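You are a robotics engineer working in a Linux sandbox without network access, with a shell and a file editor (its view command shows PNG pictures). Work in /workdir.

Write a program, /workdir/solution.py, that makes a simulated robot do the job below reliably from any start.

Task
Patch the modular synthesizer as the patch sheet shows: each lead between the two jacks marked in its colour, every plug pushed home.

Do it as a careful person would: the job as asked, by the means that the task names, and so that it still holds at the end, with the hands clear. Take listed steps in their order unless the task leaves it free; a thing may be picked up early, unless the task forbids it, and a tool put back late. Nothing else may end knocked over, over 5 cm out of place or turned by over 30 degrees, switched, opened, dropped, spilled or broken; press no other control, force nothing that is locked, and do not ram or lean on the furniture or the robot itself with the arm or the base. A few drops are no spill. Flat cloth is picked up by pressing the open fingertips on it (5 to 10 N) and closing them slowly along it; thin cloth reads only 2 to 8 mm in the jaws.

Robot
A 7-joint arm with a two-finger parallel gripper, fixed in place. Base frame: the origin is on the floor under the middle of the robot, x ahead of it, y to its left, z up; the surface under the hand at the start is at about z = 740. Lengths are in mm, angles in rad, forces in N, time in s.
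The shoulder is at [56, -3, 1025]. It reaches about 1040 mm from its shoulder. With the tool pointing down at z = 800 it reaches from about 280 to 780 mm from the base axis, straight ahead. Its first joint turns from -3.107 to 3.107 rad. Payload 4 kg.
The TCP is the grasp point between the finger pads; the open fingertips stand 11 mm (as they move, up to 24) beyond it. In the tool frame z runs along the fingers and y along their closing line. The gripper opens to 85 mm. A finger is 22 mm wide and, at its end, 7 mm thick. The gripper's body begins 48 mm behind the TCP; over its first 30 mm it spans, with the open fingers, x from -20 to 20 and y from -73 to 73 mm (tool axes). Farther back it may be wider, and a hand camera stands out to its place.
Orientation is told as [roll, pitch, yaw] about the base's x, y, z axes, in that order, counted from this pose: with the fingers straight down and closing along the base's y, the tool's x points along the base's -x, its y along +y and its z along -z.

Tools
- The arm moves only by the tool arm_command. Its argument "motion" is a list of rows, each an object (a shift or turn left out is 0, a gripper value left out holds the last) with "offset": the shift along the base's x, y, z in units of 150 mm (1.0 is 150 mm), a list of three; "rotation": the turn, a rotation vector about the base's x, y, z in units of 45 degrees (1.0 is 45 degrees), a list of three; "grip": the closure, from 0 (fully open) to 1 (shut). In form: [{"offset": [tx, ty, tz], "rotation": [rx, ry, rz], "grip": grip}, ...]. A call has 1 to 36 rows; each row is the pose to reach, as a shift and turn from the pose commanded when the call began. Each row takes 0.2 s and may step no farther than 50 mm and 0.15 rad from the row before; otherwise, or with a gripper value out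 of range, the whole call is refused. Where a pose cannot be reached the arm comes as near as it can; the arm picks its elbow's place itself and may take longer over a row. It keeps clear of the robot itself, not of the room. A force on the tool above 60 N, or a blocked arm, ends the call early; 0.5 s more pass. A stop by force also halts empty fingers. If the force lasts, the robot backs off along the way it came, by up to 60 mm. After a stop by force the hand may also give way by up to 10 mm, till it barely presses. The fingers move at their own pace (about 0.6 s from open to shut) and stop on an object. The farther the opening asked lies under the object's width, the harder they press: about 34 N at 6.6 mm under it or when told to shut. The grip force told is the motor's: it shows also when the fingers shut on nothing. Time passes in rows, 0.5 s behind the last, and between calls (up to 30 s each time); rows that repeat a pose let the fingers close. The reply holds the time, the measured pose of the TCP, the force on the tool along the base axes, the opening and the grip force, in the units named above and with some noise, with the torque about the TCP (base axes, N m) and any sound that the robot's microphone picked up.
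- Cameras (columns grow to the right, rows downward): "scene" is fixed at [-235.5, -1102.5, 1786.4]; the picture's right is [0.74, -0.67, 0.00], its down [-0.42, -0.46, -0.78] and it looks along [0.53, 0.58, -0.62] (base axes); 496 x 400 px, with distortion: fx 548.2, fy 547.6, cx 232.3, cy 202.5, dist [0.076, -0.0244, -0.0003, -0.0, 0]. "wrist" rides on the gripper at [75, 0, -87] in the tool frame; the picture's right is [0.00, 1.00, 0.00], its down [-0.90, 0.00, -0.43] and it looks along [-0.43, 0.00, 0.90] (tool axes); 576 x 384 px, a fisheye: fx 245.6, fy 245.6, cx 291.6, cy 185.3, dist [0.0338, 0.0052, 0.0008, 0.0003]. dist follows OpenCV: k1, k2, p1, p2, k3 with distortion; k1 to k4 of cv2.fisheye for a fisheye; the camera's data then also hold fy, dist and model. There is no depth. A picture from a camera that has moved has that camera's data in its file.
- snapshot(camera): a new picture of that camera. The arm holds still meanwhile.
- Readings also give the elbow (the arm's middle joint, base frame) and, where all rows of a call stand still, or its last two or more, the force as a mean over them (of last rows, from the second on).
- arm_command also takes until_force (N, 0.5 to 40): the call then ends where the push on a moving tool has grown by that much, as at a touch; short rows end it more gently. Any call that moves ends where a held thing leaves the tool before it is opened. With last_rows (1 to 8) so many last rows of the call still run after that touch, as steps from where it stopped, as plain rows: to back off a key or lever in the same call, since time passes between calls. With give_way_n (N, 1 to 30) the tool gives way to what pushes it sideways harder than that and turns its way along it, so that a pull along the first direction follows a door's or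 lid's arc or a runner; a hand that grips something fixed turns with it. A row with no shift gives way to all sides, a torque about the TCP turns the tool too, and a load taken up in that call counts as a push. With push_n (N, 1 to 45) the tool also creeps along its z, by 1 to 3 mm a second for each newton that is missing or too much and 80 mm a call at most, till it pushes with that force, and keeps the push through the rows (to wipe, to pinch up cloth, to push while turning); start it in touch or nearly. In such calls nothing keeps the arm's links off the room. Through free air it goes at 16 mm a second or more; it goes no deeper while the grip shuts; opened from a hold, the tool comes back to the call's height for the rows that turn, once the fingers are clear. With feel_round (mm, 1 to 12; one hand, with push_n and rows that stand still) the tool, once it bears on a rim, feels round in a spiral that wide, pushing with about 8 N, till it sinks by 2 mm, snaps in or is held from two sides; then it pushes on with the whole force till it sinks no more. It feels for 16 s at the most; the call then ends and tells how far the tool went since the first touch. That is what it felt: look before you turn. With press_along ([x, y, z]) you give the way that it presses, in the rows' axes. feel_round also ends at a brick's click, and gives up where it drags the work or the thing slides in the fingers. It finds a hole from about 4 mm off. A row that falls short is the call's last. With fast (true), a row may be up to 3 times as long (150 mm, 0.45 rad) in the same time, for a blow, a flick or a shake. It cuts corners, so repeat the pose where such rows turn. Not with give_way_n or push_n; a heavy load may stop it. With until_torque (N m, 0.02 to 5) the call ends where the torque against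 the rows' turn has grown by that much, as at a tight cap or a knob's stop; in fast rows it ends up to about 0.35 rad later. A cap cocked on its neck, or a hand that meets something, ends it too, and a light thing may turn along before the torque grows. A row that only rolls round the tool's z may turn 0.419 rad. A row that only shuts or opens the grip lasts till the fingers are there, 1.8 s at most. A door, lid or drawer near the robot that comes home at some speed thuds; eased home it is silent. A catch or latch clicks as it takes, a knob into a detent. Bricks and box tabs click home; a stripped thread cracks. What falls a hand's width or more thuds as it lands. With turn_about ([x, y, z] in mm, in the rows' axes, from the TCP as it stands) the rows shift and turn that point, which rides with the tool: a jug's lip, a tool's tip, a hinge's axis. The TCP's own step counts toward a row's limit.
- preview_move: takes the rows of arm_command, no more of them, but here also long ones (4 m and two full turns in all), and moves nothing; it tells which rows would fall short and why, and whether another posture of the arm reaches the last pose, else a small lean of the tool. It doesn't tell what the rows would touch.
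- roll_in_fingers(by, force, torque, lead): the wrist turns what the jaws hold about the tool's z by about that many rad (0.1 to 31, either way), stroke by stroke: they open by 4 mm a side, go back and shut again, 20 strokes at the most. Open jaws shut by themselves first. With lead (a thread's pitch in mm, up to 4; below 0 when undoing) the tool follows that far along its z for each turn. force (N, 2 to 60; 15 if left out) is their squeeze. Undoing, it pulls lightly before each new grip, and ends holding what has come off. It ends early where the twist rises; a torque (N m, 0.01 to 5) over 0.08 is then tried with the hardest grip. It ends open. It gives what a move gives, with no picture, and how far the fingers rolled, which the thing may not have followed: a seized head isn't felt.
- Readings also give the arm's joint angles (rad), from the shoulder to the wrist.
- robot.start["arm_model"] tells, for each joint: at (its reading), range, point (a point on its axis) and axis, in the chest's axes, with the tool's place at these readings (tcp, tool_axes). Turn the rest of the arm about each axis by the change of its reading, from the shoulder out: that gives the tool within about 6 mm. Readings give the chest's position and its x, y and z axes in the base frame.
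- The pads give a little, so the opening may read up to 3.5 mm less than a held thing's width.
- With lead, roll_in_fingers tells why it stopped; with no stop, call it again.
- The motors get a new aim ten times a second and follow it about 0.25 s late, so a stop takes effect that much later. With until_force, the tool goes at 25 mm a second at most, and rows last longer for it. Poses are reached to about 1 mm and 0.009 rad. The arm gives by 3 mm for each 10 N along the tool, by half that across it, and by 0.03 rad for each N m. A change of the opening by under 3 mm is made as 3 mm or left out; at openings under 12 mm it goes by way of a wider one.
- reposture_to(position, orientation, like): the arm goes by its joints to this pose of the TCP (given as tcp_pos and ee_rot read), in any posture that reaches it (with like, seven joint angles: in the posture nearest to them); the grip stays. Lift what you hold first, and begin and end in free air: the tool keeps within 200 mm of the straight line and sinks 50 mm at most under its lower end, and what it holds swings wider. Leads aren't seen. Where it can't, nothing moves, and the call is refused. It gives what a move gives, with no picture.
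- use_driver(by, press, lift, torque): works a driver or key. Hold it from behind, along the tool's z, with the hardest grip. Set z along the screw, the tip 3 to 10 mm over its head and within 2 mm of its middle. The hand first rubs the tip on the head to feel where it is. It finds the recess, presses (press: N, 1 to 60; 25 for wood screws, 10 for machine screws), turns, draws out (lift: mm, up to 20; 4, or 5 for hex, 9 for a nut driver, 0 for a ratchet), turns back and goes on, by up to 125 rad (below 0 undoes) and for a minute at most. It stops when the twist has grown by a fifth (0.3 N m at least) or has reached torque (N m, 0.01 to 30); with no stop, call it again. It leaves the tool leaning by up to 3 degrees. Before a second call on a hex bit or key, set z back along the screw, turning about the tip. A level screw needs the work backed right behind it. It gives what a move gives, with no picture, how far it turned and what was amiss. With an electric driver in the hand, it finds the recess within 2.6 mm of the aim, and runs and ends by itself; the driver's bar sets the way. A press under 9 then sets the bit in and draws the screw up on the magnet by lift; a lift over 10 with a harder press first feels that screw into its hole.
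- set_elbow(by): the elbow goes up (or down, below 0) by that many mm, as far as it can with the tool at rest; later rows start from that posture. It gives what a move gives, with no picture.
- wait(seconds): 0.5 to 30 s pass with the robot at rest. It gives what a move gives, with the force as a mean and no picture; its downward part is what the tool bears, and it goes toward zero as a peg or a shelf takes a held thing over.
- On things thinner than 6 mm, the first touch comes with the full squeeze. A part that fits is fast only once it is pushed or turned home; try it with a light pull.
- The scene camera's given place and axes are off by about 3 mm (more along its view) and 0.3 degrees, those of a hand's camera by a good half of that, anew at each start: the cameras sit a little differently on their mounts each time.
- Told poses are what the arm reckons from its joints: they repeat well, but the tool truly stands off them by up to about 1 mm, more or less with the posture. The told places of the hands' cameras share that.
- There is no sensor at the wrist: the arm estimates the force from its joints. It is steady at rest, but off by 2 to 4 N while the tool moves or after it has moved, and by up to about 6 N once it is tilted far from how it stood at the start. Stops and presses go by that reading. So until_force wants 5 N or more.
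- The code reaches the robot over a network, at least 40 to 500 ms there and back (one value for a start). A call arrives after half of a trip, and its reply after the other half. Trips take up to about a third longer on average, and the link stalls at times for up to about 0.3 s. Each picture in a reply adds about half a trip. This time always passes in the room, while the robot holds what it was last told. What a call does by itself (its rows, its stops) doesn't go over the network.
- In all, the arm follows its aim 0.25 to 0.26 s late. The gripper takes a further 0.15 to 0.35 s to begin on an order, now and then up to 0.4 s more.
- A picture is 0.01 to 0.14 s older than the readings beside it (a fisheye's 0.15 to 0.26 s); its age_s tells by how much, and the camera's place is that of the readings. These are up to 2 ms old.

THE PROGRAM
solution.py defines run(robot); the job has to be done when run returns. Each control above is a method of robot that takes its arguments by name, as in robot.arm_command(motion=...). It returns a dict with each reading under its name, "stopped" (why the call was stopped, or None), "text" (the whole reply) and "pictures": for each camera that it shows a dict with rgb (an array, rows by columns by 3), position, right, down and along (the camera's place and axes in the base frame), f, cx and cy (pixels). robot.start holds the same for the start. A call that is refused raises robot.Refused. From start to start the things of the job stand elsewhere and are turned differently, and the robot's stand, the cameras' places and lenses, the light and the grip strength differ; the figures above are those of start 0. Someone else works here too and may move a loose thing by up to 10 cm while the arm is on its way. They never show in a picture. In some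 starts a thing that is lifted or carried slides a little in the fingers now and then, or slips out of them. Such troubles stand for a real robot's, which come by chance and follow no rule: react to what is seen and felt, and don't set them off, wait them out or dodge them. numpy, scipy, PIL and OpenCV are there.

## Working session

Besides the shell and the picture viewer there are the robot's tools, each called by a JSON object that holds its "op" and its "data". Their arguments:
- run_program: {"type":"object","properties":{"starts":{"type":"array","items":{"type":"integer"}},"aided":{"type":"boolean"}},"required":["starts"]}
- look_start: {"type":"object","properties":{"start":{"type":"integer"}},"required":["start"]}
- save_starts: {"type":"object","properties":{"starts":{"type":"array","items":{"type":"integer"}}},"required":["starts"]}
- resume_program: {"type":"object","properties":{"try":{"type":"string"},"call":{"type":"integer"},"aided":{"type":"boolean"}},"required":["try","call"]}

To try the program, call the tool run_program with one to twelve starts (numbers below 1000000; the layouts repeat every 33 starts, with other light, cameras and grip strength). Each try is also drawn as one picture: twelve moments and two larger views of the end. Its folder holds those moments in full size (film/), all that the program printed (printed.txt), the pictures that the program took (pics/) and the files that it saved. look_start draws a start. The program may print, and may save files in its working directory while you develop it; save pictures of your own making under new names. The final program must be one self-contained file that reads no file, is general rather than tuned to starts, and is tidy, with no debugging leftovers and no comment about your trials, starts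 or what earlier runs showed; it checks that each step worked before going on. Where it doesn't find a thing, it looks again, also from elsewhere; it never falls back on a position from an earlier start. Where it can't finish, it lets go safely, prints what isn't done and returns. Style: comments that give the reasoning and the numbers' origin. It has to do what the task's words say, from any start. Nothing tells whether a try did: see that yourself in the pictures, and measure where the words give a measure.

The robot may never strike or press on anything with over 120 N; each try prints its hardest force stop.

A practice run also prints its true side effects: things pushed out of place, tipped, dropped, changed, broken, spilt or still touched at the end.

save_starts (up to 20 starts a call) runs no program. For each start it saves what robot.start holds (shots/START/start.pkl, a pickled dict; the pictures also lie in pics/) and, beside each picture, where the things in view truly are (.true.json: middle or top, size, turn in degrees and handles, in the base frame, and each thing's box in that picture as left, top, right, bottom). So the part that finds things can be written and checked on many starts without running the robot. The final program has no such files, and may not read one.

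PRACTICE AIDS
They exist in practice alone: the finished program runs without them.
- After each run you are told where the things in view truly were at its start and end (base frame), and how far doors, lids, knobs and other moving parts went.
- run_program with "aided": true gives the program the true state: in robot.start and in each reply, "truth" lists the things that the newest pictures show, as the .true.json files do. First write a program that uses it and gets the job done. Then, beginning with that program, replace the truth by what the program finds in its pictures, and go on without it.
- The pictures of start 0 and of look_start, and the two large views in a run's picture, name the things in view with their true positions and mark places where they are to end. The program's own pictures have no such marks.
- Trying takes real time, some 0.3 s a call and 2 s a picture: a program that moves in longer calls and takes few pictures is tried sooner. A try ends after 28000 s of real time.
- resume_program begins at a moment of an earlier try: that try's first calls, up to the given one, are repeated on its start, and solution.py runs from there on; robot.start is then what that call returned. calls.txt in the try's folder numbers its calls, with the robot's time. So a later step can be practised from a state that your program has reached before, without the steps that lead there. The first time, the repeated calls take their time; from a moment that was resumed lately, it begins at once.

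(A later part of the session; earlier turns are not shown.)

View /workdir/v/a.png

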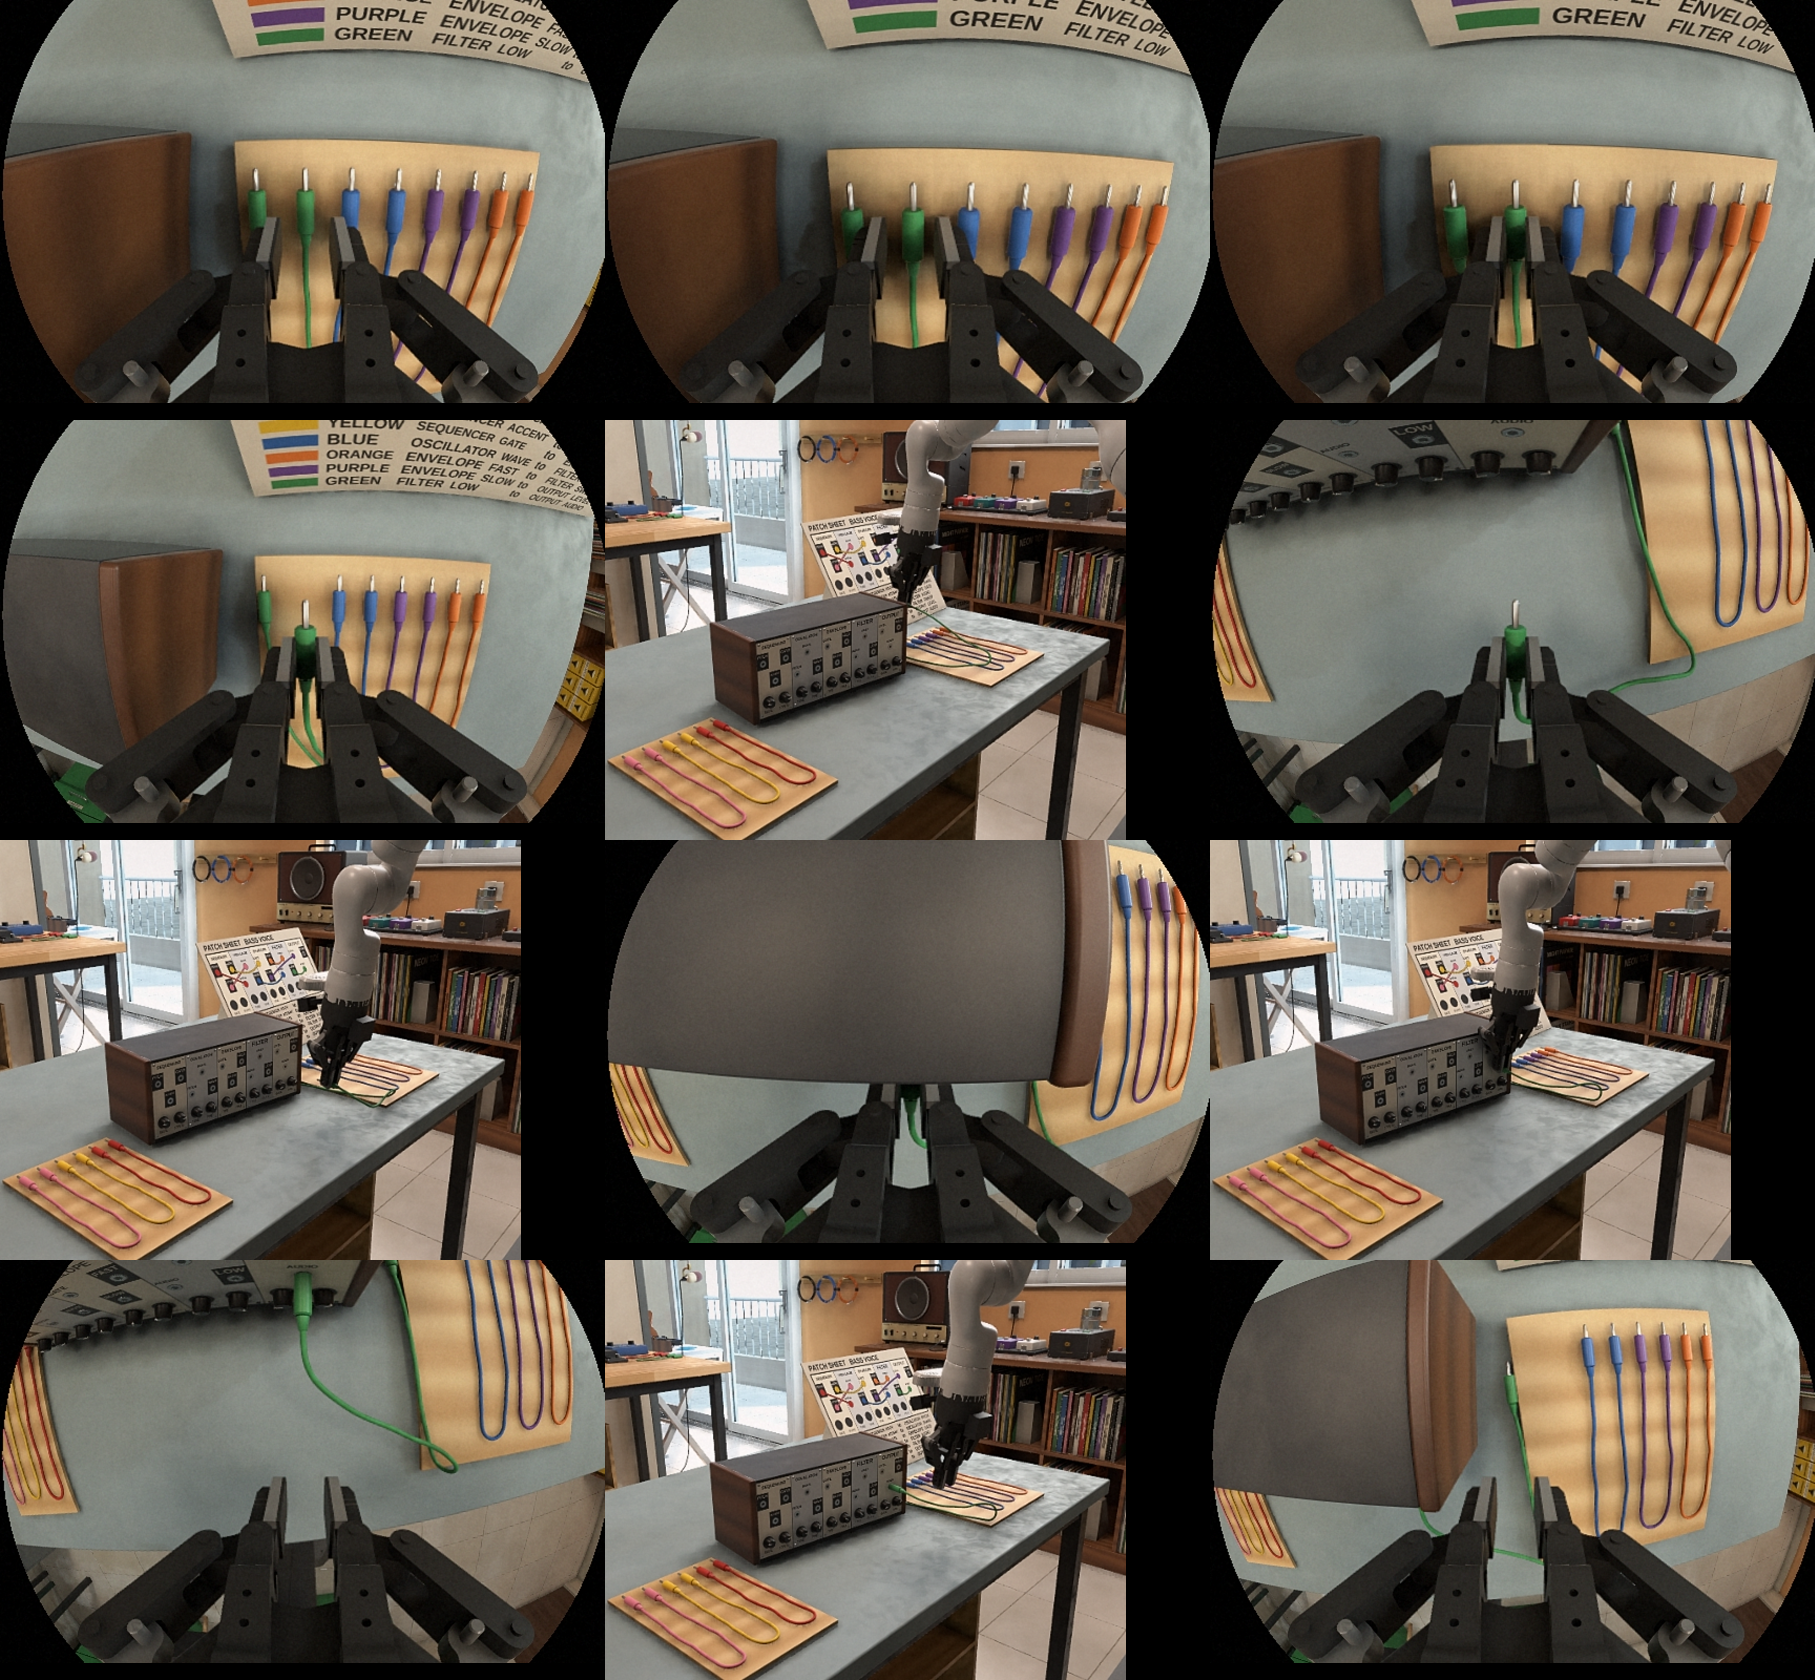

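```bash
cd /workdir && cat > base.py <<'E'
import numpy as np, time, pickle
from scipy.spatial.transform import Rotation as Rot
R0=np.diag([-1.,1,-1])
def toolR(rpy): return Rot.from_euler('xyz',rpy).as_matrix()@R0
def rpyof(R): return Rot.from_matrix(R@R0).as_euler('xyz')
def hand(heading,tilt,flip=True):
    h=np.array([np.cos(heading),np.sin(heading),0]); up=np.array([0,0,1.])
    z=np.sin(tilt)*h-np.cos(tilt)*up; x=np.cos(tilt)*h+np.sin(tilt)*up
    if not flip: x=-x
    return np.array([x,np.cross(z,x),z]).T
class Arm:
    def __init__(s,robot):
        s.r=robot; s.take(robot.start); s.grip=0.0; s.cp,s.cR=s.p,s.R
    def take(s,rep):
        s.rep=rep; s.p=np.array(rep['tcp_pos'],float); s.R=toolR(rep['ee_rot']); return rep
    def rows(s,p,R=None,step=45,grip=None,hold=0):
        d=np.asarray(p,float)-s.cp; w=Rot.from_matrix(R@s.cR.T).as_rotvec()
        n=int(max(1,np.ceil(np.linalg.norm(d)/step),np.ceil(np.linalg.norm(w)/.14)))
        if grip is not None: s.grip=grip
        rows=[dict(offset=list(map(float,d*k/n/150)),rotation=list(map(float,w*k/n/(np.pi/4))),grip=float(s.grip)) for k in range(1,n+1)]
        return rows+[rows[-1]]*hold
    def go(s,p,R=None,step=45,grip=None,hold=0,**kw):
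        t=time.time(); R=s.cR if R is None else R
        rep=s.take(s.r.arm_command(motion=s.rows(p,R,step,grip,hold),**kw))
        s.cp,s.cR=np.array(p,float),R
        extra=[l for l in rep['text'].split('\n') if not l.startswith(('t:','tcp_pos','ee_rot','force','mean force','wrist_t','grip','joint','elbow','chest'))]
        print('go',np.round(p,1),'err',(s.p-p).round(1),(Rot.from_matrix(s.R@R.T).as_rotvec()*1000).round(),'F',rep['force'],'w',rep['grip_width'],'t',rep['t'],rep['stopped'],extra,kw,round(time.time()-t,1))
        if rep['stopped'] or 'push_n' in kw or 'give_way_n' in kw: s.cp=s.p
        return rep
    def repost(s,p,R,like=None):
        kw={} if like is None else dict(like=list(map(float,like)))
        rep=s.take(s.r.reposture_to(position=list(map(float,p)),orientation=list(map(float,rpyof(R))),**kw)); s.cp,s.cR=np.array(p,float),R; return rep
    def snap(s,c='wrist'):
        t=time.time(); rep=s.r.snapshot(camera=c); return rep['pictures'][c]
E
cat base.py > solution.py; cat >> solution.py <<'E'
def run(robot):
    print('wall',time.time())
    a=Arm(robot); D=np.radians; up=np.array([0,0,1.])
    a.repost([600,-200,950],hand(0,0),like=[0,0.4,0,1.5,0,1.2,0])
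    H=D(-8.54); n=np.array([np.cos(H),np.sin(H),0]); r=np.array([np.sin(H),-np.cos(H),0])
    O=np.array([660,-38,0])-12.49*n-13.8*r
    jack=lambda k:O+r*k*64/3+up*(842.5 if k%2 else 808.5)
    T=D(10); REACH=20.3
    def tcp(G,R): return np.asarray(G,float)-R[:,2]*REACH
    G=np.array([704+25-29.5,-311,753.5]); R=hand(0,T)
    a.go(tcp(G+up*30,R),R,grip=1-25/85,hold=0)
    for k in range(3): a.go(a.cp)
    a.go(tcp(G,R),R,step=15)
    a.go(a.cp,R,grip=1)
    a.go(a.cp+up*100,R,step=35)
    R=hand(H,T); J=jack(2)
    a.go(tcp(J-n*110+up*40,R),R,step=35); a.snap()
    P=lambda d,y=0,z=0:tcp(J+n*(d-29.5)+r*y+up*z,R)
    a.go(P(-5),R,step=35); a.go(a.cp)
    def rep_(): 
        e=a.p-P(0); print('    at',np.round([e@n,e@r,e[2]],1),'F',np.round([np.dot(a.rep['force'],v) for v in (n,r,up)],1))
    for y,z in ((0,0),(1.5,0),(-1.5,0),(0,1.5),(0,-1.5),(2.5,0),(0,2.5)):
        print('offset',y,z)
        a.go(P(-5,y,z)); rep_()
        a.go(P(19,y,z),step=4,hold=1); rep_()
        a.go(P(-5,y,z),step=8); rep_()
    a.go(P(-3,2.5,-2)); rep_()
    a.go(a.cp,push_n=22,feel_round=4,press_along=list(map(float,n))); rep_()
    a.go(a.cp); rep_()
    a.go(a.cp,R,grip=1-20/85); rep_()
    a.go(a.cp-R[:,2]*40,R,step=20)
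    a.go(a.cp-n*110,R,step=40,hold=1); a.snap()
    a.go([620,-230,900],R,hold=1); a.snap()
    print('wall',time.time())
E
```

```text
(no output)
```

{"op": "run_program", "data": {"starts": [26,59]}}

```text
start 26: the program ran to its end; ended at 80 s after 42 calls; force stops 8, the hardest at 80 N; side effects: none; picture: runs/006_start26/film.png
truly, at the start (base frame, mm): red synthesizer lead middle [581.0, 207.0, 750.0]; red mini jack plug middle [704.0, 222.0, 753.0], turned -90.0 degrees; red mini jack plug middle [704.0, 192.0, 753.0], turned -90.0 degrees; orange synthesizer lead middle [581.0, -442.0, 750.0]; orange mini jack plug middle [704.0, -427.0, 753.0], turned -90.0 degrees; orange mini jack plug middle [704.0, -457.0, 753.0], turned -90.0 degrees; blue synthesizer lead middle [581.0, -326.0, 750.0]; blue mini jack plug middle [704.0, -311.0, 753.0], turned -90.0 degrees; blue mini jack plug middle [704.0, -341.0, 753.0], turned -90.0 degrees; purple synthesizer lead middle [581.0, -384.0, 750.0]; purple mini jack plug middle [704.0, -369.0, 753.0], turned -90.0 degrees; purple mini jack plug middle [704.0, -399.0, 753.0], turned -90.0 degrees; yellow synthesizer lead middle [581.0, 265.0, 750.0]; yellow mini jack plug middle [704.0, 280.0, 753.0], turned -90.0 degrees; yellow mini jack plug middle [704.0, 250.0, 753.0], turned -90.0 degrees; green synthesizer lead middle [581.0, -268.0, 750.0]
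truly, at the end (base frame, mm): red synthesizer lead middle [590.0, 231.0, 750.0]; red mini jack plug middle [708.0, 271.0, 753.0], turned -78.0 degrees; red mini jack plug middle [714.0, 235.0, 753.0], turned -81.0 degrees; orange synthesizer lead middle [581.0, -442.0, 750.0]; orange mini jack plug middle [704.0, -427.0, 753.0], turned -90.0 degrees; orange mini jack plug middle [704.0, -457.0, 753.0], turned -90.0 degrees; blue synthesizer lead middle [537.0, -179.0, 746.0]; blue mini jack plug middle [622.0, -52.0, 746.0], turned -66.0 degrees; blue mini jack plug middle [648.0, -296.0, 755.0], turned -134.0 degrees; purple synthesizer lead middle [581.0, -384.0, 750.0]; purple mini jack plug middle [704.0, -369.0, 753.0], turned -90.0 degrees; purple mini jack plug middle [704.0, -399.0, 753.0], turned -90.0 degrees; yellow synthesizer lead middle [581.0, 288.0, 750.0]; yellow mini jack plug middle [699.0, 325.0, 753.0], turned -79.0 degrees; yellow mini jack plug middle [705.0, 288.0, 753.0], turned -83.0 degrees; green synthesizer lead middle [581.0, -267.0, 750.0]
F [12.1  9.7 16.3]
go [629.5 -62.6 831. ] err [12.2 -7.6 16.7] [443. 503. 135.] F [1.2, 1.2, -10.6] w 10.3 t 61.0 stopped in row 8: the force on the tool passed its limit at 60 N (the readings are from after the stop); the commanded pose is now the measured one ['stops so far: 13, the hardest at 80 N', 'stopped in row 8: the force on the tool passed its limit at 60 N (the readings are from after the stop); the commanded pose is now the measured one'] {} 10.5
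    at [32.2  5.7 19.2] F [  1.   -1.4 -10.6]
go [605.8 -59.  831. ] err [ 5.7 -4.6 11. ] [437. 466. 135.] F [7.0, -5.9, 15.0] w 10.3 t 62.8 None ['stops so far: 13, the hardest at 80 N'] {} 8.3
    at [ 1.4  3.7 13.5] F [ 7.8  4.8 15. ]
go [607.4 -61.8 826.5] err [ 4.5 -2.6 13.3] [429. 449. 145.] F [1.5, -3.4, 17.4] w 10.3 t 63.6 None ['stops so far: 13, the hardest at 80 N'] {} 2.8
    at [ 1.9  4.4 11.3] F [ 2.   3.1 17.4]
go [607.4 -61.8 826.5] err [16.7 -8.7 28.8] [520. 576. 147.] F [-2.6, -3.7, 7.1] w 10.3 t 73.2 None ['out of reach, approached as far as the arm can: row 1 (row 1: joint 6 at its end (1 is at the shoulder); short by 0.0 mm and 0.0 rad)', 'the tool went since the first touch: [11.8, -6.1, 16.4]', 'stops so far: 13, the hardest at 80 N'] {'push_n': 22, 'feel_round': 4, 'press_along': [0.9889124319175547, -0.14849983838007247, 0.0]} 30.5
    at [14.8  8.6 26.8] F [-2.   4.   7.1]
go [624.1 -70.5 855.3] err [0. 0. 0.] [520. 576. 147.] F [-2.7, -3.6, 7.0] w 10.3 t 73.9 None ['stops so far: 13, the hardest at 80 N'] {} 2.6
    at [14.8  8.6 26.8] F [-2.1  4.   7. ]
go [624.1 -70.5 855.3] err [ 0.4  0.5 -0.2] [520. 572. 146.] F [1.3, 0.4, 2.3] w 19.6 t 75.5 None ['stops so far: 13, the hardest at 80 N'] {} 6.1
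    at [15.2  8.1 26.6] F [ 1.2 -0.6  2.3]
go [617.2 -69.5 894.7] err [ -1.3   2.1 -17.3] [522. 596. 148.] F [1.7, 0.5, 0.7] w 19.6 t 76.9 None ['out of reach, approached as far as the arm can: row 3 (row 3: joint 6 at its end (1 is at the shoulder); short by 14.0 mm and 0.0 rad)', 'stops so far: 13, the hardest at 80 N'] {} 2.3
go [508.5 -53.1 894.7] err [ -2.4   1.7 -17.4] [522. 596. 148.] F [1.8, 0.0, 0.7] w 19.6 t 78.5 None ['stops so far: 13, the hardest at 80 N'] {} 2.2
go [ 620 -230  900] err [-42.4  64.5 -19.1] [518. 577. 148.] F [2.0, 1.2, 0.5] w 19.6 t 80.3 None ['out of reach, approached as far as the arm can: row 4 (row 4: joint 6 at its end (1 is at the shoulder); short by 32.0 mm and 0.017 rad)', 'stops so far: 13, the hardest at 80 N'] {} 2.8
wall 1798073530.0174115

start 59: the program ran to its end; ended at 85 s after 42 calls; force stops 6, the hardest at 92 N; side effects: none; picture: runs/006_start59/film.png
truly, at the start (base frame, mm): red synthesizer lead middle [581.0, 207.0, 750.0]; red mini jack plug middle [704.0, 222.0, 753.0], turned -90.0 degrees; red mini jack plug middle [704.0, 192.0, 753.0], turned -90.0 degrees; orange synthesizer lead middle [581.0, -442.0, 750.0]; orange mini jack plug middle [704.0, -427.0, 753.0], turned -90.0 degrees; orange mini jack plug middle [704.0, -457.0, 753.0], turned -90.0 degrees; blue synthesizer lead middle [581.0, -326.0, 750.0]; blue mini jack plug middle [704.0, -311.0, 753.0], turned -90.0 degrees; blue mini jack plug middle [704.0, -341.0, 753.0], turned -90.0 degrees; purple synthesizer lead middle [581.0, -384.0, 750.0]; purple mini jack plug middle [704.0, -369.0, 753.0], turned -90.0 degrees; purple mini jack plug middle [704.0, -399.0, 753.0], turned -90.0 degrees; yellow synthesizer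 lead middle [581.0, 265.0, 750.0]; yellow mini jack plug middle [704.0, 280.0, 753.0], turned -90.0 degrees; yellow mini jack plug middle [704.0, 250.0, 753.0], turned -90.0 degrees; green synthesizer lead middle [581.0, -268.0, 750.0]
truly, at the end (base frame, mm): red synthesizer lead middle [595.0, 234.0, 750.0]; red mini jack plug middle [713.0, 273.0, 753.0], turned -78.0 degrees; red mini jack plug middle [718.0, 245.0, 753.0], turned -77.0 degrees; orange synthesizer lead middle [581.0, -442.0, 750.0]; orange mini jack plug middle [704.0, -427.0, 753.0], turned -90.0 degrees; orange mini jack plug middle [704.0, -457.0, 753.0], turned -90.0 degrees; blue synthesizer lead middle [537.0, -217.0, 750.0]; blue mini jack plug middle [596.0, -105.0, 746.0], turned -179.0 degrees; blue mini jack plug middle [641.0, -299.0, 753.0], turned 50.0 degrees; purple synthesizer lead middle [581.0, -384.0, 750.0]; purple mini jack plug middle [704.0, -369.0, 753.0], turned -90.0 degrees; purple mini jack plug middle [704.0, -399.0, 753.0], turned -90.0 degrees; yellow synthesizer lead middle [585.0, 290.0, 750.0]; yellow mini jack plug middle [703.0, 320.0, 753.0], turned -84.0 degrees; yellow mini jack plug middle [708.0, 298.0, 753.0], turned -80.0 degrees; green synthesizer lead middle [581.0, -266.0, 750.0]
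.8, 0.9, -0.1] w 10.3 t 58.1 None ['stops so far: 9, the hardest at 92 N'] {} 5.2
    at [-56.1  23.7  48.1] F [ 1.6 -1.2 -0.1]
offset 0 2.5
go [605.8 -59.  831. ] err [-53.9 -12.6  47.5] [410. 733. 139.] F [1.7, 1.9, -0.4] w 10.3 t 59.0 None ['stops so far: 9, the hardest at 92 N'] {} 4.0
    at [-56.4  20.4  50. ] F [ 1.4 -2.1 -0.4]
go [629.5 -62.6 831. ] err [-54.4 -12.8  47.6] [412. 735. 137.] F [0.4, 0.3, -1.2] w 10.3 t 61.4 None ['stops so far: 9, the hardest at 92 N'] {} 8.9
    at [-32.9  20.7  50.1] F [ 0.4 -0.4 -1.2]
go [605.8 -59.  831. ] err [-53.8 -13.1  48. ] [410. 733. 139.] F [1.0, 1.5, 1.2] w 10.3 t 63.0 None ['stops so far: 9, the hardest at 92 N'] {} 6.8
    at [-56.2  20.9  50.5] F [ 0.8 -1.6  1.2]
go [607.4 -61.8 826.5] err [-54.1 -13.5  47.7] [410. 733. 139.] F [2.1, 2.6, -0.2] w 10.3 t 64.0 None ['stops so far: 9, the hardest at 92 N'] {} 3.3
    at [-54.5  23.9  45.7] F [ 1.7 -2.9 -0.2]
go [607.4 -61.8 826.5] err [-28.6 -17.2  48.3] [408. 726. 129.] F [1.0, 1.4, -0.8] w 10.3 t 76.8 None ['out of reach, approached as far as the arm can: row 1 (row 1: joint 6 at its end (1 is at the shoulder); short by 0.0 mm and 0.0 rad)', 'stops so far: 9, the hardest at 92 N'] {'push_n': 22, 'feel_round': 4, 'press_along': [0.9889124319175547, -0.14849983838007247, 0.0]} 31.8
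    at [-28.7  23.7  46.3] F [ 0.8 -1.5 -0.8]
go [578.8 -79.  874.8] err [0.  0.  0.1] [408. 726. 129.] F [1.0, 0.3, -0.2] w 10.3 t 77.9 None ['stops so far: 9, the hardest at 92 N'] {} 4.5
    at [-28.7  23.7  46.4] F [ 0.9 -0.4 -0.2]
go [578.8 -79.  874.8] err [-0.6 -1.5  0.5] [408. 726. 128.] F [-0.3, -0.8, 0.2] w 19.1 t 79.3 None ['heard: thud', 'stops so far: 9, the hardest at 92 N'] {} 4.8
    at [-29.1  25.3  46.8] F [-0.2  0.8  0.2]
go [571.9 -78.  914.2] err [  6.3  -2.5 -38.9] [408. 726. 128.] F [-0.3, -0.7, 0.2] w 19.1 t 80.3 None ['out of reach, approached as far as the arm can: row 1 (row 1: joint 6 at its end (1 is at the shoulder); short by 13.0 mm and 0.017 rad)', 'stops so far: 9, the hardest at 92 N'] {} 2.5
go [463.2 -61.6 914.2] err [  7.4  -1.1 -39.1] [408. 724. 128.] F [0.6, 0.6, 0.2] w 19.6 t 82.1 None ['stops so far: 9, the hardest at 92 N'] {} 2.7
go [ 620 -230  900] err [-60.2  68.7 -33.4] [400. 700. 131.] F [1.0, 2.6, 0.5] w 19.6 t 84.6 None ['out of reach, approached as far as the arm can: row 4 (row 4: joint 6 at its end (1 is at the shoulder); short by 21.0 mm and 0.017 rad)', 'stops so far: 9, the hardest at 92 N'] {} 3.0
wall 1798073530.6738534
```

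```bash
cd /workdir; for d in $(ls -d runs/* | tail -2); do echo $d; cat $d/printed.txt; done
```

```text
runs/006_start26
wall 1798073246.27547
go [ 696.  -311.   803.5] err [0.8 0.4 0.9] [-2.  2. -1.] F [0.8, -2.0, -1.1] w 24.8 t 9.1 None [] {} 3.5
go [ 696.  -311.   803.5] err [ 0.1 -0.4 -0.1] [-2.  2. -1.] F [-0.1, -1.6, -3.0] w 24.8 t 10.7 None [] {} 1.5
go [ 696.  -311.   803.5] err [ 0.1 -0.2 -0.1] [-2.  2. -1.] F [-0.1, -1.6, -2.9] w 24.8 t 11.4 None [] {} 1.1
go [ 696.  -311.   803.5] err [ 0.1 -0.2 -0.1] [-2.  2. -1.] F [-0.1, -1.5, -2.8] w 24.8 t 12.2 None [] {} 1.1
go [ 696.  -311.   773.5] err [-0.4 -0.4  1.2] [-2.  1. -1.] F [1.1, -1.9, 0.2] w 24.8 t 13.2 None [] {} 2.5
go [ 696.  -311.   773.5] err [-0.1  0.1  0.4] [ 0.  1. -0.] F [2.1, -0.1, -0.9] w 10.8 t 14.4 None [] {} 4.0
go [ 696.  -311.   873.5] err [-0.7  0.4 -0.6] [ 0.  2. -1.] F [2.2, -0.8, -3.1] w 10.8 t 15.6 None [] {} 4.7
go [531.1 -47.8 868.5] err [ -3.  -12.3   1.9] [-14.  -2. -21.] F [-0.3, -16.7, 1.2] w 10.3 t 18.0 None [] {} 14.9
go [605.8 -59.  828.5] err [-76.8  -1.6  39.6] [-13.  13. -12.] F [2.4, -0.8, 0.4] w 10.3 t 19.0 stopped in row 2: the force on the tool passed its limit at 60 N (the readings are from after the stop); the commanded pose is now the measured one ['stops so far: 1, the hardest at 60 N', 'stopped in row 2: the force on the tool passed its limit at 60 N (the readings are from after the stop); the commanded pose is now the measured one'] {} 4.1
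go [529.  -60.6 868.1] err [ 0.9 -0.6  0. ] [-12.  14. -12.] F [0.4, -1.3, 1.8] w 10.3 t 19.8 None ['stops so far: 1, the hardest at 60 N'] {} 3.0
offset 0 0
go [605.8 -59.  828.5] err [-72.6  -4.5  35.1] [  2.  12. -10.] F [0.7, -3.8, 1.6] w 10.3 t 20.8 stopped in row 2: the force on the tool passed its limit at 60 N (the readings are from after the stop); the commanded pose is now the measured one ['stops so far: 2, the hardest at 60 N', 'stopped in row 2: the force on the tool passed its limit at 60 N (the readings are from after the stop); the commanded pose is now the measured one'] {} 4.4
    at [-76.1  15.2  35.1] F [1.3 3.7 1.6]
go [629.5 -62.6 828.5] err [-91.1  -3.7  35.8] [49. 70.  6.] F [-2.1, -2.4, -0.7] w 10.3 t 24.1 stopped in row 14: the force on the tool passed its limit at 64 N (the readings are from after the stop); the commanded pose is now the measured one ['stops so far: 3, the hardest at 64 N', 'stopped in row 14: the force on the tool passed its limit at 64 N (the readings are from after the stop); the commanded pose is now the measured one'] {} 13.9
    at [-70.5  17.2  35.8] F [-1.7  2.7 -0.7]
go [605.8 -59.  828.5] err [-67.1  -7.5  35.3] [77. 95. 26.] F [-4.3, -3.2, 4.3] w 10.3 t 26.0 stopped in row 7: the force on the tool passed its limit at 66 N (the readings are from after the stop); the commanded pose is now the measured one ['stops so far: 4, the hardest at 66 N', 'stopped in row 7: the force on the tool passed its limit at 66 N (the readings are from after the stop); the commanded pose is now the measured one'] {} 8.9
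    at [-70.2  17.3  35.3] F [-3.8  3.8  4.3]
offset 1.5 0
go [605.5 -60.5 828.5] err [-67.2  -6.   34.7] [125. 156.  36.] F [1.6, -3.3, 0.0] w 10.3 t 27.0 stopped in row 2: the force on the tool passed its limit at 80 N (the readings are from after the stop); the commanded pose is now the measured one ['stops so far: 5, the hardest at 80 N', 'stopped in row 2: the force on the tool passed its limit at 80 N (the readings are from after the stop); the commanded pose is now the measured one'] {} 4.4
    at [-70.6  17.4  34.7] F [2.1 3.  0. ]
go [629.3 -64.1 828.5] err [-88.3  -3.2  34.8] [181. 233.  53.] F [-3.1, -1.6, 3.0] w 10.3 t 30.7 stopped in row 16: the arm was blocked (hand on something outside); the commanded pose is now the measured one ['stops so far: 6, the hardest at 80 N', 'stopped in row 16: the arm was blocked (hand on something outside); the commanded pose is now the measured one'] {} 14.9
    at [-67.8  17.8  34.8] F [-2.8  2.   3. ]
go [605.5 -60.5 828.5] err [-65.7  -6.3  34.6] [248. 311.  66.] F [-3.6, -3.0, 6.7] w 10.3 t 33.0 stopped in row 9: the arm was blocked (hand on something outside); the commanded pose is now the measured one ['stops so far: 7, the hardest at 80 N', 'stopped in row 9: the arm was blocked (hand on something outside); the commanded pose is now the measured one'] {} 11.8
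    at [-69.1  17.5  34.6] F [-3.1  3.5  6.7]
offset -1.5 0
go [606.  -57.6 828.5] err [-67.9  -8.3  35.4] [324. 452.  74.] F [-0.4, -2.5, 3.4] w 10.3 t 34.3 stopped in row 2: the arm was blocked (hand on something outside); the commanded pose is now the measured one ['stops so far: 8, the hardest at 80 N', 'stopped in row 2: the arm was blocked (hand on something outside); the commanded pose is now the measured one'] {} 5.1
    at [-70.9  16.8  35.4] F [-0.   2.5  3.4]
go [629.7 -61.1 828.5] err [-51.   -4.   36.8] [376. 534.  97.] F [-3.5, -3.2, 4.2] w 10.3 t 39.6 stopped in row 24: the arm was blocked (hand on something outside); the commanded pose is now the measured one ['stops so far: 9, the hardest at 80 N', 'stopped in row 24: the arm was blocked (hand on something outside); the commanded pose is now the measured one'] {} 20.4
    at [-30.9  10.   36.8] F [-3.   3.7  4.2]
go [606.  -57.6 828.5] err [-27.6  -7.3  36.8] [415. 568. 115.] F [-3.1, -1.9, 3.8] w 10.3 t 41.8 stopped in row 6: the arm was blocked (hand on something outside); the commanded pose is now the measured one ['stops so far: 10, the hardest at 80 N', 'stopped in row 6: the arm was blocked (hand on something outside); the commanded pose is now the measured one'] {} 10.4
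    at [-31.2   9.9  36.8] F [-2.8  2.3  3.8]
offset 0 1.5
go [605.8 -59.  830. ] err [-27.9  -5.9  36. ] [452. 621. 137.] F [-0.4, -3.1, 6.8] w 10.3 t 43.2 stopped in row 2: the force on the tool passed its limit at 60 N (the readings are from after the stop); the commanded pose is now the measured one ['stops so far: 11, the hardest at 80 N', 'stopped in row 2: the force on the tool passed its limit at 60 N (the readings are from after the stop); the commanded pose is now the measured one'] {} 4.5
    at [-31.7   9.9  37.5] F [0.1 3.1 6.8]
go [629.5 -62.6 830. ] err [-13.2 -12.6  33.1] [465. 592. 166.] F [-6.3, -0.6, 3.1] w 10.3 t 47.5 stopped in row 17: the force on the tool passed its limit at 60 N (the readings are from after the stop); the commanded pose is now the measured one ['stops so far: 12, the hardest at 80 N', 'stopped in row 17: the force on the tool passed its limit at 60 N (the readings are from after the stop); the commanded pose is now the measured one'] {} 15.2
    at [ 7.8 14.4 34.6] F [-6.1  1.5  3.1]
go [605.8 -59.  830. ] err [  7.7 -11.7  16.8] [449. 501. 140.] F [-3.3, -12.4, 24.3] w 10.3 t 49.1 None ['stops so far: 12, the hardest at 80 N'] {} 7.1
    at [ 4.4 10.4 18.3] F [-1.4 12.8 24.3]
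offset 0 -1.5
go [605.8 -59.  827. ] err [  7.6 -11.5  17.7] [445. 484. 137.] F [-9.1, -12.7, 24.9] w 10.3 t 49.9 None ['stops so far: 12, the hardest at 80 N'] {} 2.8
    at [ 4.3 10.2 16.2] F [-7.1 13.9 24.9]
go [629.5 -62.6 827. ] err [  8.6 -15.2  17.3] [444. 497. 162.] F [-29.3, -14.3, 20.1] w 10.3 t 52.0 None ['stops so far: 12, the hardest at 80 N'] {} 7.9
    at [29.8 13.7 15.8] F [-26.9  18.5  20.1]
go [605.8 -59.  827. ] err [ 10.5 -10.   16.9] [454. 497. 135.] F [7.1, -9.1, 14.8] w 10.3 t 53.4 None ['stops so far: 12, the hardest at 80 N'] {} 5.2
    at [ 6.9  8.3 15.4] F [ 8.4  7.9 14.8]
offset 2.5 0
go [605.4 -61.5 828.5] err [10.6 -8.1 15.9] [453. 503. 139.] F [5.4, -9.1, 20.0] w 10.3 t 54.2 None ['stops so far: 12, the hardest at 80 N'] {} 4.3
    at [ 6.7  8.9 15.9] F [ 6.7  8.2 20. ]
go [629.1 -65.1 828.5] err [  9.3 -12.1  16.3] [455. 504. 142.] F [-10.1, -10.3, 22.5] w 10.3 t 56.4 None ['stops so far: 12, the hardest at 80 N'] {} 7.6
    at [30.  13.1 16.3] F [-8.5 11.7 22.5]
go [605.4 -61.5 828.5] err [12.2 -9.1 16. ] [455. 507. 136.] F [7.0, -10.1, 23.6] w 10.3 t 57.8 None ['stops so far: 12, the hardest at 80 N'] {} 5.2
    at [ 8.4  9.7 16. ] F [ 8.4  8.9 23.6]
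offset 0 2.5
go [605.8 -59.  831. ] err [ 11.4 -10.5  14.4] [461. 510. 129.] F [10.5, -11.4, 16.3] w 10.3 t 58.5 None ['stops so far: 12, the hardest at 80 N'] {} 3.6
    at [ 7.9  8.6 16.9] F [12.1  9.7 16.3]
go [629.5 -62.6 831. ] err [12.2 -7.6 16.7] [443. 503. 135.] F [1.2, 1.2, -10.6] w 10.3 t 61.0 stopped in row 8: the force on the tool passed its limit at 60 N (the readings are from after the stop); the commanded pose is now the measured one ['stops so far: 13, the hardest at 80 N', 'stopped in row 8: the force on the tool passed its limit at 60 N (the readings are from after the stop); the commanded pose is now the measured one'] {} 10.5
    at [32.2  5.7 19.2] F [  1.   -1.4 -10.6]
go [605.8 -59.  831. ] err [ 5.7 -4.6 11. ] [437. 466. 135.] F [7.0, -5.9, 15.0] w 10.3 t 62.8 None ['stops so far: 13, the hardest at 80 N'] {} 8.3
    at [ 1.4  3.7 13.5] F [ 7.8  4.8 15. ]
go [607.4 -61.8 826.5] err [ 4.5 -2.6 13.3] [429. 449. 145.] F [1.5, -3.4, 17.4] w 10.3 t 63.6 None ['stops so far: 13, the hardest at 80 N'] {} 2.8
    at [ 1.9  4.4 11.3] F [ 2.   3.1 17.4]
go [607.4 -61.8 826.5] err [16.7 -8.7 28.8] [520. 576. 147.] F [-2.6, -3.7, 7.1] w 10.3 t 73.2 None ['out of reach, approached as far as the arm can: row 1 (row 1: joint 6 at its end (1 is at the shoulder); short by 0.0 mm and 0.0 rad)', 'the tool went since the first touch: [11.8, -6.1, 16.4]', 'stops so far: 13, the hardest at 80 N'] {'push_n': 22, 'feel_round': 4, 'press_along': [0.9889124319175547, -0.14849983838007247, 0.0]} 30.5
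    at [14.8  8.6 26.8] F [-2.   4.   7.1]
go [624.1 -70.5 855.3] err [0. 0. 0.] [520. 576. 147.] F [-2.7, -3.6, 7.0] w 10.3 t 73.9 None ['stops so far: 13, the hardest at 80 N'] {} 2.6
    at [14.8  8.6 26.8] F [-2.1  4.   7. ]
go [624.1 -70.5 855.3] err [ 0.4  0.5 -0.2] [520. 572. 146.] F [1.3, 0.4, 2.3] w 19.6 t 75.5 None ['stops so far: 13, the hardest at 80 N'] {} 6.1
    at [15.2  8.1 26.6] F [ 1.2 -0.6  2.3]
go [617.2 -69.5 894.7] err [ -1.3   2.1 -17.3] [522. 596. 148.] F [1.7, 0.5, 0.7] w 19.6 t 76.9 None ['out of reach, approached as far as the arm can: row 3 (row 3: joint 6 at its end (1 is at the shoulder); short by 14.0 mm and 0.0 rad)', 'stops so far: 13, the hardest at 80 N'] {} 2.3
go [508.5 -53.1 894.7] err [ -2.4   1.7 -17.4] [522. 596. 148.] F [1.8, 0.0, 0.7] w 19.6 t 78.5 None ['stops so far: 13, the hardest at 80 N'] {} 2.2
go [ 620 -230  900] err [-42.4  64.5 -19.1] [518. 577. 148.] F [2.0, 1.2, 0.5] w 19.6 t 80.3 None ['out of reach, approached as far as the arm can: row 4 (row 4: joint 6 at its end (1 is at the shoulder); short by 32.0 mm and 0.017 rad)', 'stops so far: 13, the hardest at 80 N'] {} 2.8
wall 1798073530.0174115
runs/006_start59
wall 1798073247.0039132
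go [ 696.  -311.   803.5] err [0.9 0.3 0.1] [ 2.  1. -1.] F [1.8, 4.1, -0.3] w 24.9 t 9.1 None [] {} 3.7
go [ 696.  -311.   803.5] err [-0.2 -0.2  0. ] [-0. -1. -2.] F [2.0, 3.0, -1.9] w 24.9 t 10.1 None [] {} 1.3
go [ 696.  -311.   803.5] err [-0.1 -0.3  0. ] [-0. -1. -2.] F [2.0, 3.0, -1.9] w 24.9 t 11.1 None [] {} 1.2
go [ 696.  -311.   803.5] err [-0.1 -0.2  0. ] [-0. -1. -2.] F [2.0, 3.0, -1.9] w 24.9 t 12.1 None [] {} 1.5
go [ 696.  -311.   773.5] err [ 0.5 -0.4  1.2] [-0. -1. -2.] F [1.0, 2.1, 1.7] w 24.4 t 13.4 None [] {} 2.5
go [ 696.  -311.   773.5] err [-0.1 -0.4  0.5] [-0. -1. -2.] F [0.2, 2.2, 0.5] w 10.8 t 14.8 None [] {} 5.7
go [ 696.  -311.   873.5] err [-0.2  0.6 -0.8] [ 0.  1. -4.] F [1.3, 2.4, -2.1] w 10.8 t 16.3 None [] {} 6.9
go [531.1 -47.8 868.5] err [ -2.4 -11.1   2.9] [-10.  -7. -16.] F [-3.1, -13.2, 3.8] w 10.3 t 18.9 None [] {} 14.7
go [605.8 -59.  828.5] err [-76.3  -0.8  42.5] [28. 37. 10.] F [-1.4, 1.7, -0.2] w 10.3 t 20.7 stopped in row 3: the force on the tool passed its limit at 86 N (the readings are from after the stop); the commanded pose is now the measured one ['stops so far: 1, the hardest at 86 N', 'stopped in row 3: the force on the tool passed its limit at 86 N (the readings are from after the stop); the commanded pose is now the measured one'] {} 7.0
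go [529.5 -59.8 871. ] err [ 0.2 -0.1 -0.1] [28. 37.  8.] F [-3.5, 1.4, 3.4] w 10.3 t 21.7 None ['stops so far: 1, the hardest at 86 N'] {} 3.9
offset 0 0
go [605.8 -59.  828.5] err [-74.5  -2.   42.2] [ 72. 100.  28.] F [-0.2, 1.2, 0.1] w 10.3 t 23.0 stopped in row 2: the force on the tool passed its limit at 92 N (the readings are from after the stop); the commanded pose is now the measured one ['stops so far: 2, the hardest at 92 N', 'stopped in row 2: the force on the tool passed its limit at 92 N (the readings are from after the stop); the commanded pose is now the measured one'] {} 4.7
    at [-78.3  13.   42.2] F [-0.4 -1.2  0.1]
go [629.5 -62.6 828.5] err [-94.2  -1.   41.8] [118. 169.  52.] F [-1.2, 0.9, 4.5] w 10.3 t 26.8 stopped in row 15: the force on the tool passed its limit at 63 N (the readings are from after the stop); the commanded pose is now the measured one ['stops so far: 3, the hardest at 92 N', 'stopped in row 15: the force on the tool passed its limit at 63 N (the readings are from after the stop); the commanded pose is now the measured one'] {} 14.9
    at [-74.   15.   41.8] F [-1.3 -0.7  4.5]
go [605.8 -59.  828.5] err [-68.8  -5.5  41.6] [168. 234.  75.] F [-2.0, 0.9, 3.6] w 10.3 t 29.2 stopped in row 8: the force on the tool passed its limit at 64 N (the readings are from after the stop); the commanded pose is now the measured one ['stops so far: 4, the hardest at 92 N', 'stopped in row 8: the force on the tool passed its limit at 64 N (the readings are from after the stop); the commanded pose is now the measured one'] {} 10.1
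    at [-72.2  15.6  41.6] F [-2.1 -0.6  3.6]
offset 1.5 0
go [605.5 -60.5 828.5] err [-68.3  -3.7  42.5] [235. 349.  92.] F [-1.2, -1.1, 2.3] w 10.3 t 30.5 stopped in row 2: the force on the tool passed its limit at 69 N (the readings are from after the stop); the commanded pose is now the measured one ['stops so far: 5, the hardest at 92 N', 'stopped in row 2: the force on the tool passed its limit at 69 N (the readings are from after the stop); the commanded pose is now the measured one'] {} 5.8
    at [-72.   15.3  42.5] F [-1.   1.3  2.3]
go [629.3 -64.1 828.5] err [-87.3  -4.1  43.5] [278. 438. 108.] F [-1.6, -1.5, 1.2] w 10.3 t 34.4 stopped in row 16: the arm was blocked (hand on something outside); the commanded pose is now the measured one ['stops so far: 6, the hardest at 92 N', 'stopped in row 16: the arm was blocked (hand on something outside); the commanded pose is now the measured one'] {} 16.3
    at [-66.7  18.5  43.5] F [-1.4  1.7  1.2]
go [605.5 -60.5 828.5] err [-61.1  -9.4  45.3] [332. 542. 120.] F [0.0, 1.3, 1.7] w 10.3 t 37.0 stopped in row 9: the arm was blocked (hand on something outside); the commanded pose is now the measured one ['stops so far: 7, the hardest at 92 N', 'stopped in row 9: the arm was blocked (hand on something outside); the commanded pose is now the measured one'] {} 11.0
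    at [-64.1  19.8  45.3] F [-0.2 -1.3  1.7]
offset -1.5 0
go [606.  -57.6 828.5] err [-61.6 -12.3  48.4] [387. 694. 129.] F [-0.7, -1.2, 3.3] w 10.3 t 38.5 stopped in row 2: the arm was blocked (hand on something outside); the commanded pose is now the measured one ['stops so far: 8, the hardest at 92 N', 'stopped in row 2: the arm was blocked (hand on something outside); the commanded pose is now the measured one'] {} 5.5
    at [-64.1  19.8  48.4] F [-0.5  1.3  3.3]
go [629.7 -61.1 828.5] err [-59.4 -12.5  47.3] [412. 761. 141.] F [0.7, 0.5, -1.3] w 10.3 t 43.1 stopped in row 18: the force on the tool passed its limit at 65 N (the readings are from after the stop); the commanded pose is now the measured one ['stops so far: 9, the hardest at 92 N', 'stopped in row 18: the force on the tool passed its limit at 65 N (the readings are from after the stop); the commanded pose is now the measured one'] {} 19.4
    at [-37.9  19.7  47.3] F [ 0.6 -0.6 -1.3]
go [606.  -57.6 828.5] err [-35.8 -16.   47.1] [412. 761. 141.] F [0.7, 0.5, -1.2] w 10.3 t 44.0 None ['out of reach, approached as far as the arm can: row 1 (row 1: joint 6 at its end (1 is at the shoulder); short by 7.0 mm and 0.017 rad)', 'stops so far: 9, the hardest at 92 N'] {} 4.3
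    at [-38.   19.7  47.1] F [ 0.6 -0.6 -1.2]
offset 0 1.5
go [605.8 -59.  830. ] err [-35.  -15.5  46.9] [410. 748. 144.] F [0.2, 1.1, -0.8] w 10.3 t 45.0 None ['stops so far: 9, the hardest at 92 N'] {} 2.6
    at [-37.3  20.5  48.4] F [ 0.  -1.1 -0.8]
go [629.5 -62.6 830. ] err [-54.1 -13.1  48.1] [411. 734. 140.] F [-0.3, 0.7, -0.6] w 10.3 t 46.4 None ['out of reach, approached as far as the arm can: row 3 (row 3: joint 6 at its end (1 is at the shoulder); short by 5.0 mm and 0.017 rad)', 'stops so far: 9, the hardest at 92 N'] {} 4.8
    at [-32.5  21.   49.6] F [-0.4 -0.6 -0.6]
go [605.8 -59.  830. ] err [-53.9 -13.2  48.2] [412. 733. 137.] F [0.1, 0.2, 1.1] w 10.3 t 48.0 None ['stops so far: 9, the hardest at 92 N'] {} 5.5
    at [-56.3  21.   49.7] F [ 0.1 -0.2  1.1]
offset 0 -1.5
go [605.8 -59.  827. ] err [-53.9 -13.2  47.8] [412. 735. 138.] F [0.7, 2.3, 0.1] w 10.3 t 49.0 None ['stops so far: 9, the hardest at 92 N'] {} 3.3
    at [-56.3  21.   46.3] F [ 0.4 -2.4  0.1]
go [629.5 -62.6 827. ] err [-54.4 -13.1  47.5] [412. 733. 137.] F [-0.1, 1.3, 0.1] w 10.3 t 51.4 None ['stops so far: 9, the hardest at 92 N'] {} 9.7
    at [-32.8  21.   46. ] F [-0.3 -1.3  0.1]
go [605.8 -59.  827. ] err [-53.7 -13.4  47.8] [412. 733. 137.] F [0.9, 0.7, -1.7] w 10.3 t 53.1 None ['stops so far: 9, the hardest at 92 N'] {} 6.2
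    at [-56.1  21.2  46.3] F [ 0.8 -0.8 -1.7]
offset 2.5 0
go [605.4 -61.5 828.5] err [-53.9 -12.8  48.1] [412. 733. 137.] F [1.9, 1.7, -0.9] w 10.3 t 54.1 None ['stops so far: 9, the hardest at 92 N'] {} 3.5
    at [-56.4  23.1  48.1] F [ 1.6 -2.  -0.9]
go [629.1 -65.1 828.5] err [-54.1 -13.3  47.8] [412. 733. 137.] F [0.9, 2.4, -0.1] w 10.3 t 56.5 None ['stops so far: 9, the hardest at 92 N'] {} 9.0
    at [-32.5  23.7  47.8] F [ 0.5 -2.5 -0.1]
go [605.4 -61.5 828.5] err [-53.7 -13.4  48.1] [412. 733. 137.] F [1.8, 0.9, -0.1] w 10.3 t 58.1 None ['stops so far: 9, the hardest at 92 N'] {} 5.2
    at [-56.1  23.7  48.1] F [ 1.6 -1.2 -0.1]
offset 0 2.5
go [605.8 -59.  831. ] err [-53.9 -12.6  47.5] [410. 733. 139.] F [1.7, 1.9, -0.4] w 10.3 t 59.0 None ['stops so far: 9, the hardest at 92 N'] {} 4.0
    at [-56.4  20.4  50. ] F [ 1.4 -2.1 -0.4]
go [629.5 -62.6 831. ] err [-54.4 -12.8  47.6] [412. 735. 137.] F [0.4, 0.3, -1.2] w 10.3 t 61.4 None ['stops so far: 9, the hardest at 92 N'] {} 8.9
    at [-32.9  20.7  50.1] F [ 0.4 -0.4 -1.2]
go [605.8 -59.  831. ] err [-53.8 -13.1  48. ] [410. 733. 139.] F [1.0, 1.5, 1.2] w 10.3 t 63.0 None ['stops so far: 9, the hardest at 92 N'] {} 6.8
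    at [-56.2  20.9  50.5] F [ 0.8 -1.6  1.2]
go [607.4 -61.8 826.5] err [-54.1 -13.5  47.7] [410. 733. 139.] F [2.1, 2.6, -0.2] w 10.3 t 64.0 None ['stops so far: 9, the hardest at 92 N'] {} 3.3
    at [-54.5  23.9  45.7] F [ 1.7 -2.9 -0.2]
go [607.4 -61.8 826.5] err [-28.6 -17.2  48.3] [408. 726. 129.] F [1.0, 1.4, -0.8] w 10.3 t 76.8 None ['out of reach, approached as far as the arm can: row 1 (row 1: joint 6 at its end (1 is at the shoulder); short by 0.0 mm and 0.0 rad)', 'stops so far: 9, the hardest at 92 N'] {'push_n': 22, 'feel_round': 4, 'press_along': [0.9889124319175547, -0.14849983838007247, 0.0]} 31.8
    at [-28.7  23.7  46.3] F [ 0.8 -1.5 -0.8]
go [578.8 -79.  874.8] err [0.  0.  0.1] [408. 726. 129.] F [1.0, 0.3, -0.2] w 10.3 t 77.9 None ['stops so far: 9, the hardest at 92 N'] {} 4.5
    at [-28.7  23.7  46.4] F [ 0.9 -0.4 -0.2]
go [578.8 -79.  874.8] err [-0.6 -1.5  0.5] [408. 726. 128.] F [-0.3, -0.8, 0.2] w 19.1 t 79.3 None ['heard: thud', 'stops so far: 9, the hardest at 92 N'] {} 4.8
    at [-29.1  25.3  46.8] F [-0.2  0.8  0.2]
go [571.9 -78.  914.2] err [  6.3  -2.5 -38.9] [408. 726. 128.] F [-0.3, -0.7, 0.2] w 19.1 t 80.3 None ['out of reach, approached as far as the arm can: row 1 (row 1: joint 6 at its end (1 is at the shoulder); short by 13.0 mm and 0.017 rad)', 'stops so far: 9, the hardest at 92 N'] {} 2.5
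go [463.2 -61.6 914.2] err [  7.4  -1.1 -39.1] [408. 724. 128.] F [0.6, 0.6, 0.2] w 19.6 t 82.1 None ['stops so far: 9, the hardest at 92 N'] {} 2.7
go [ 620 -230  900] err [-60.2  68.7 -33.4] [400. 700. 131.] F [1.0, 2.6, 0.5] w 19.6 t 84.6 None ['out of reach, approached as far as the arm can: row 4 (row 4: joint 6 at its end (1 is at the shoulder); short by 21.0 mm and 0.017 rad)', 'stops so far: 9, the hardest at 92 N'] {} 3.0
wall 1798073530.6738534
```

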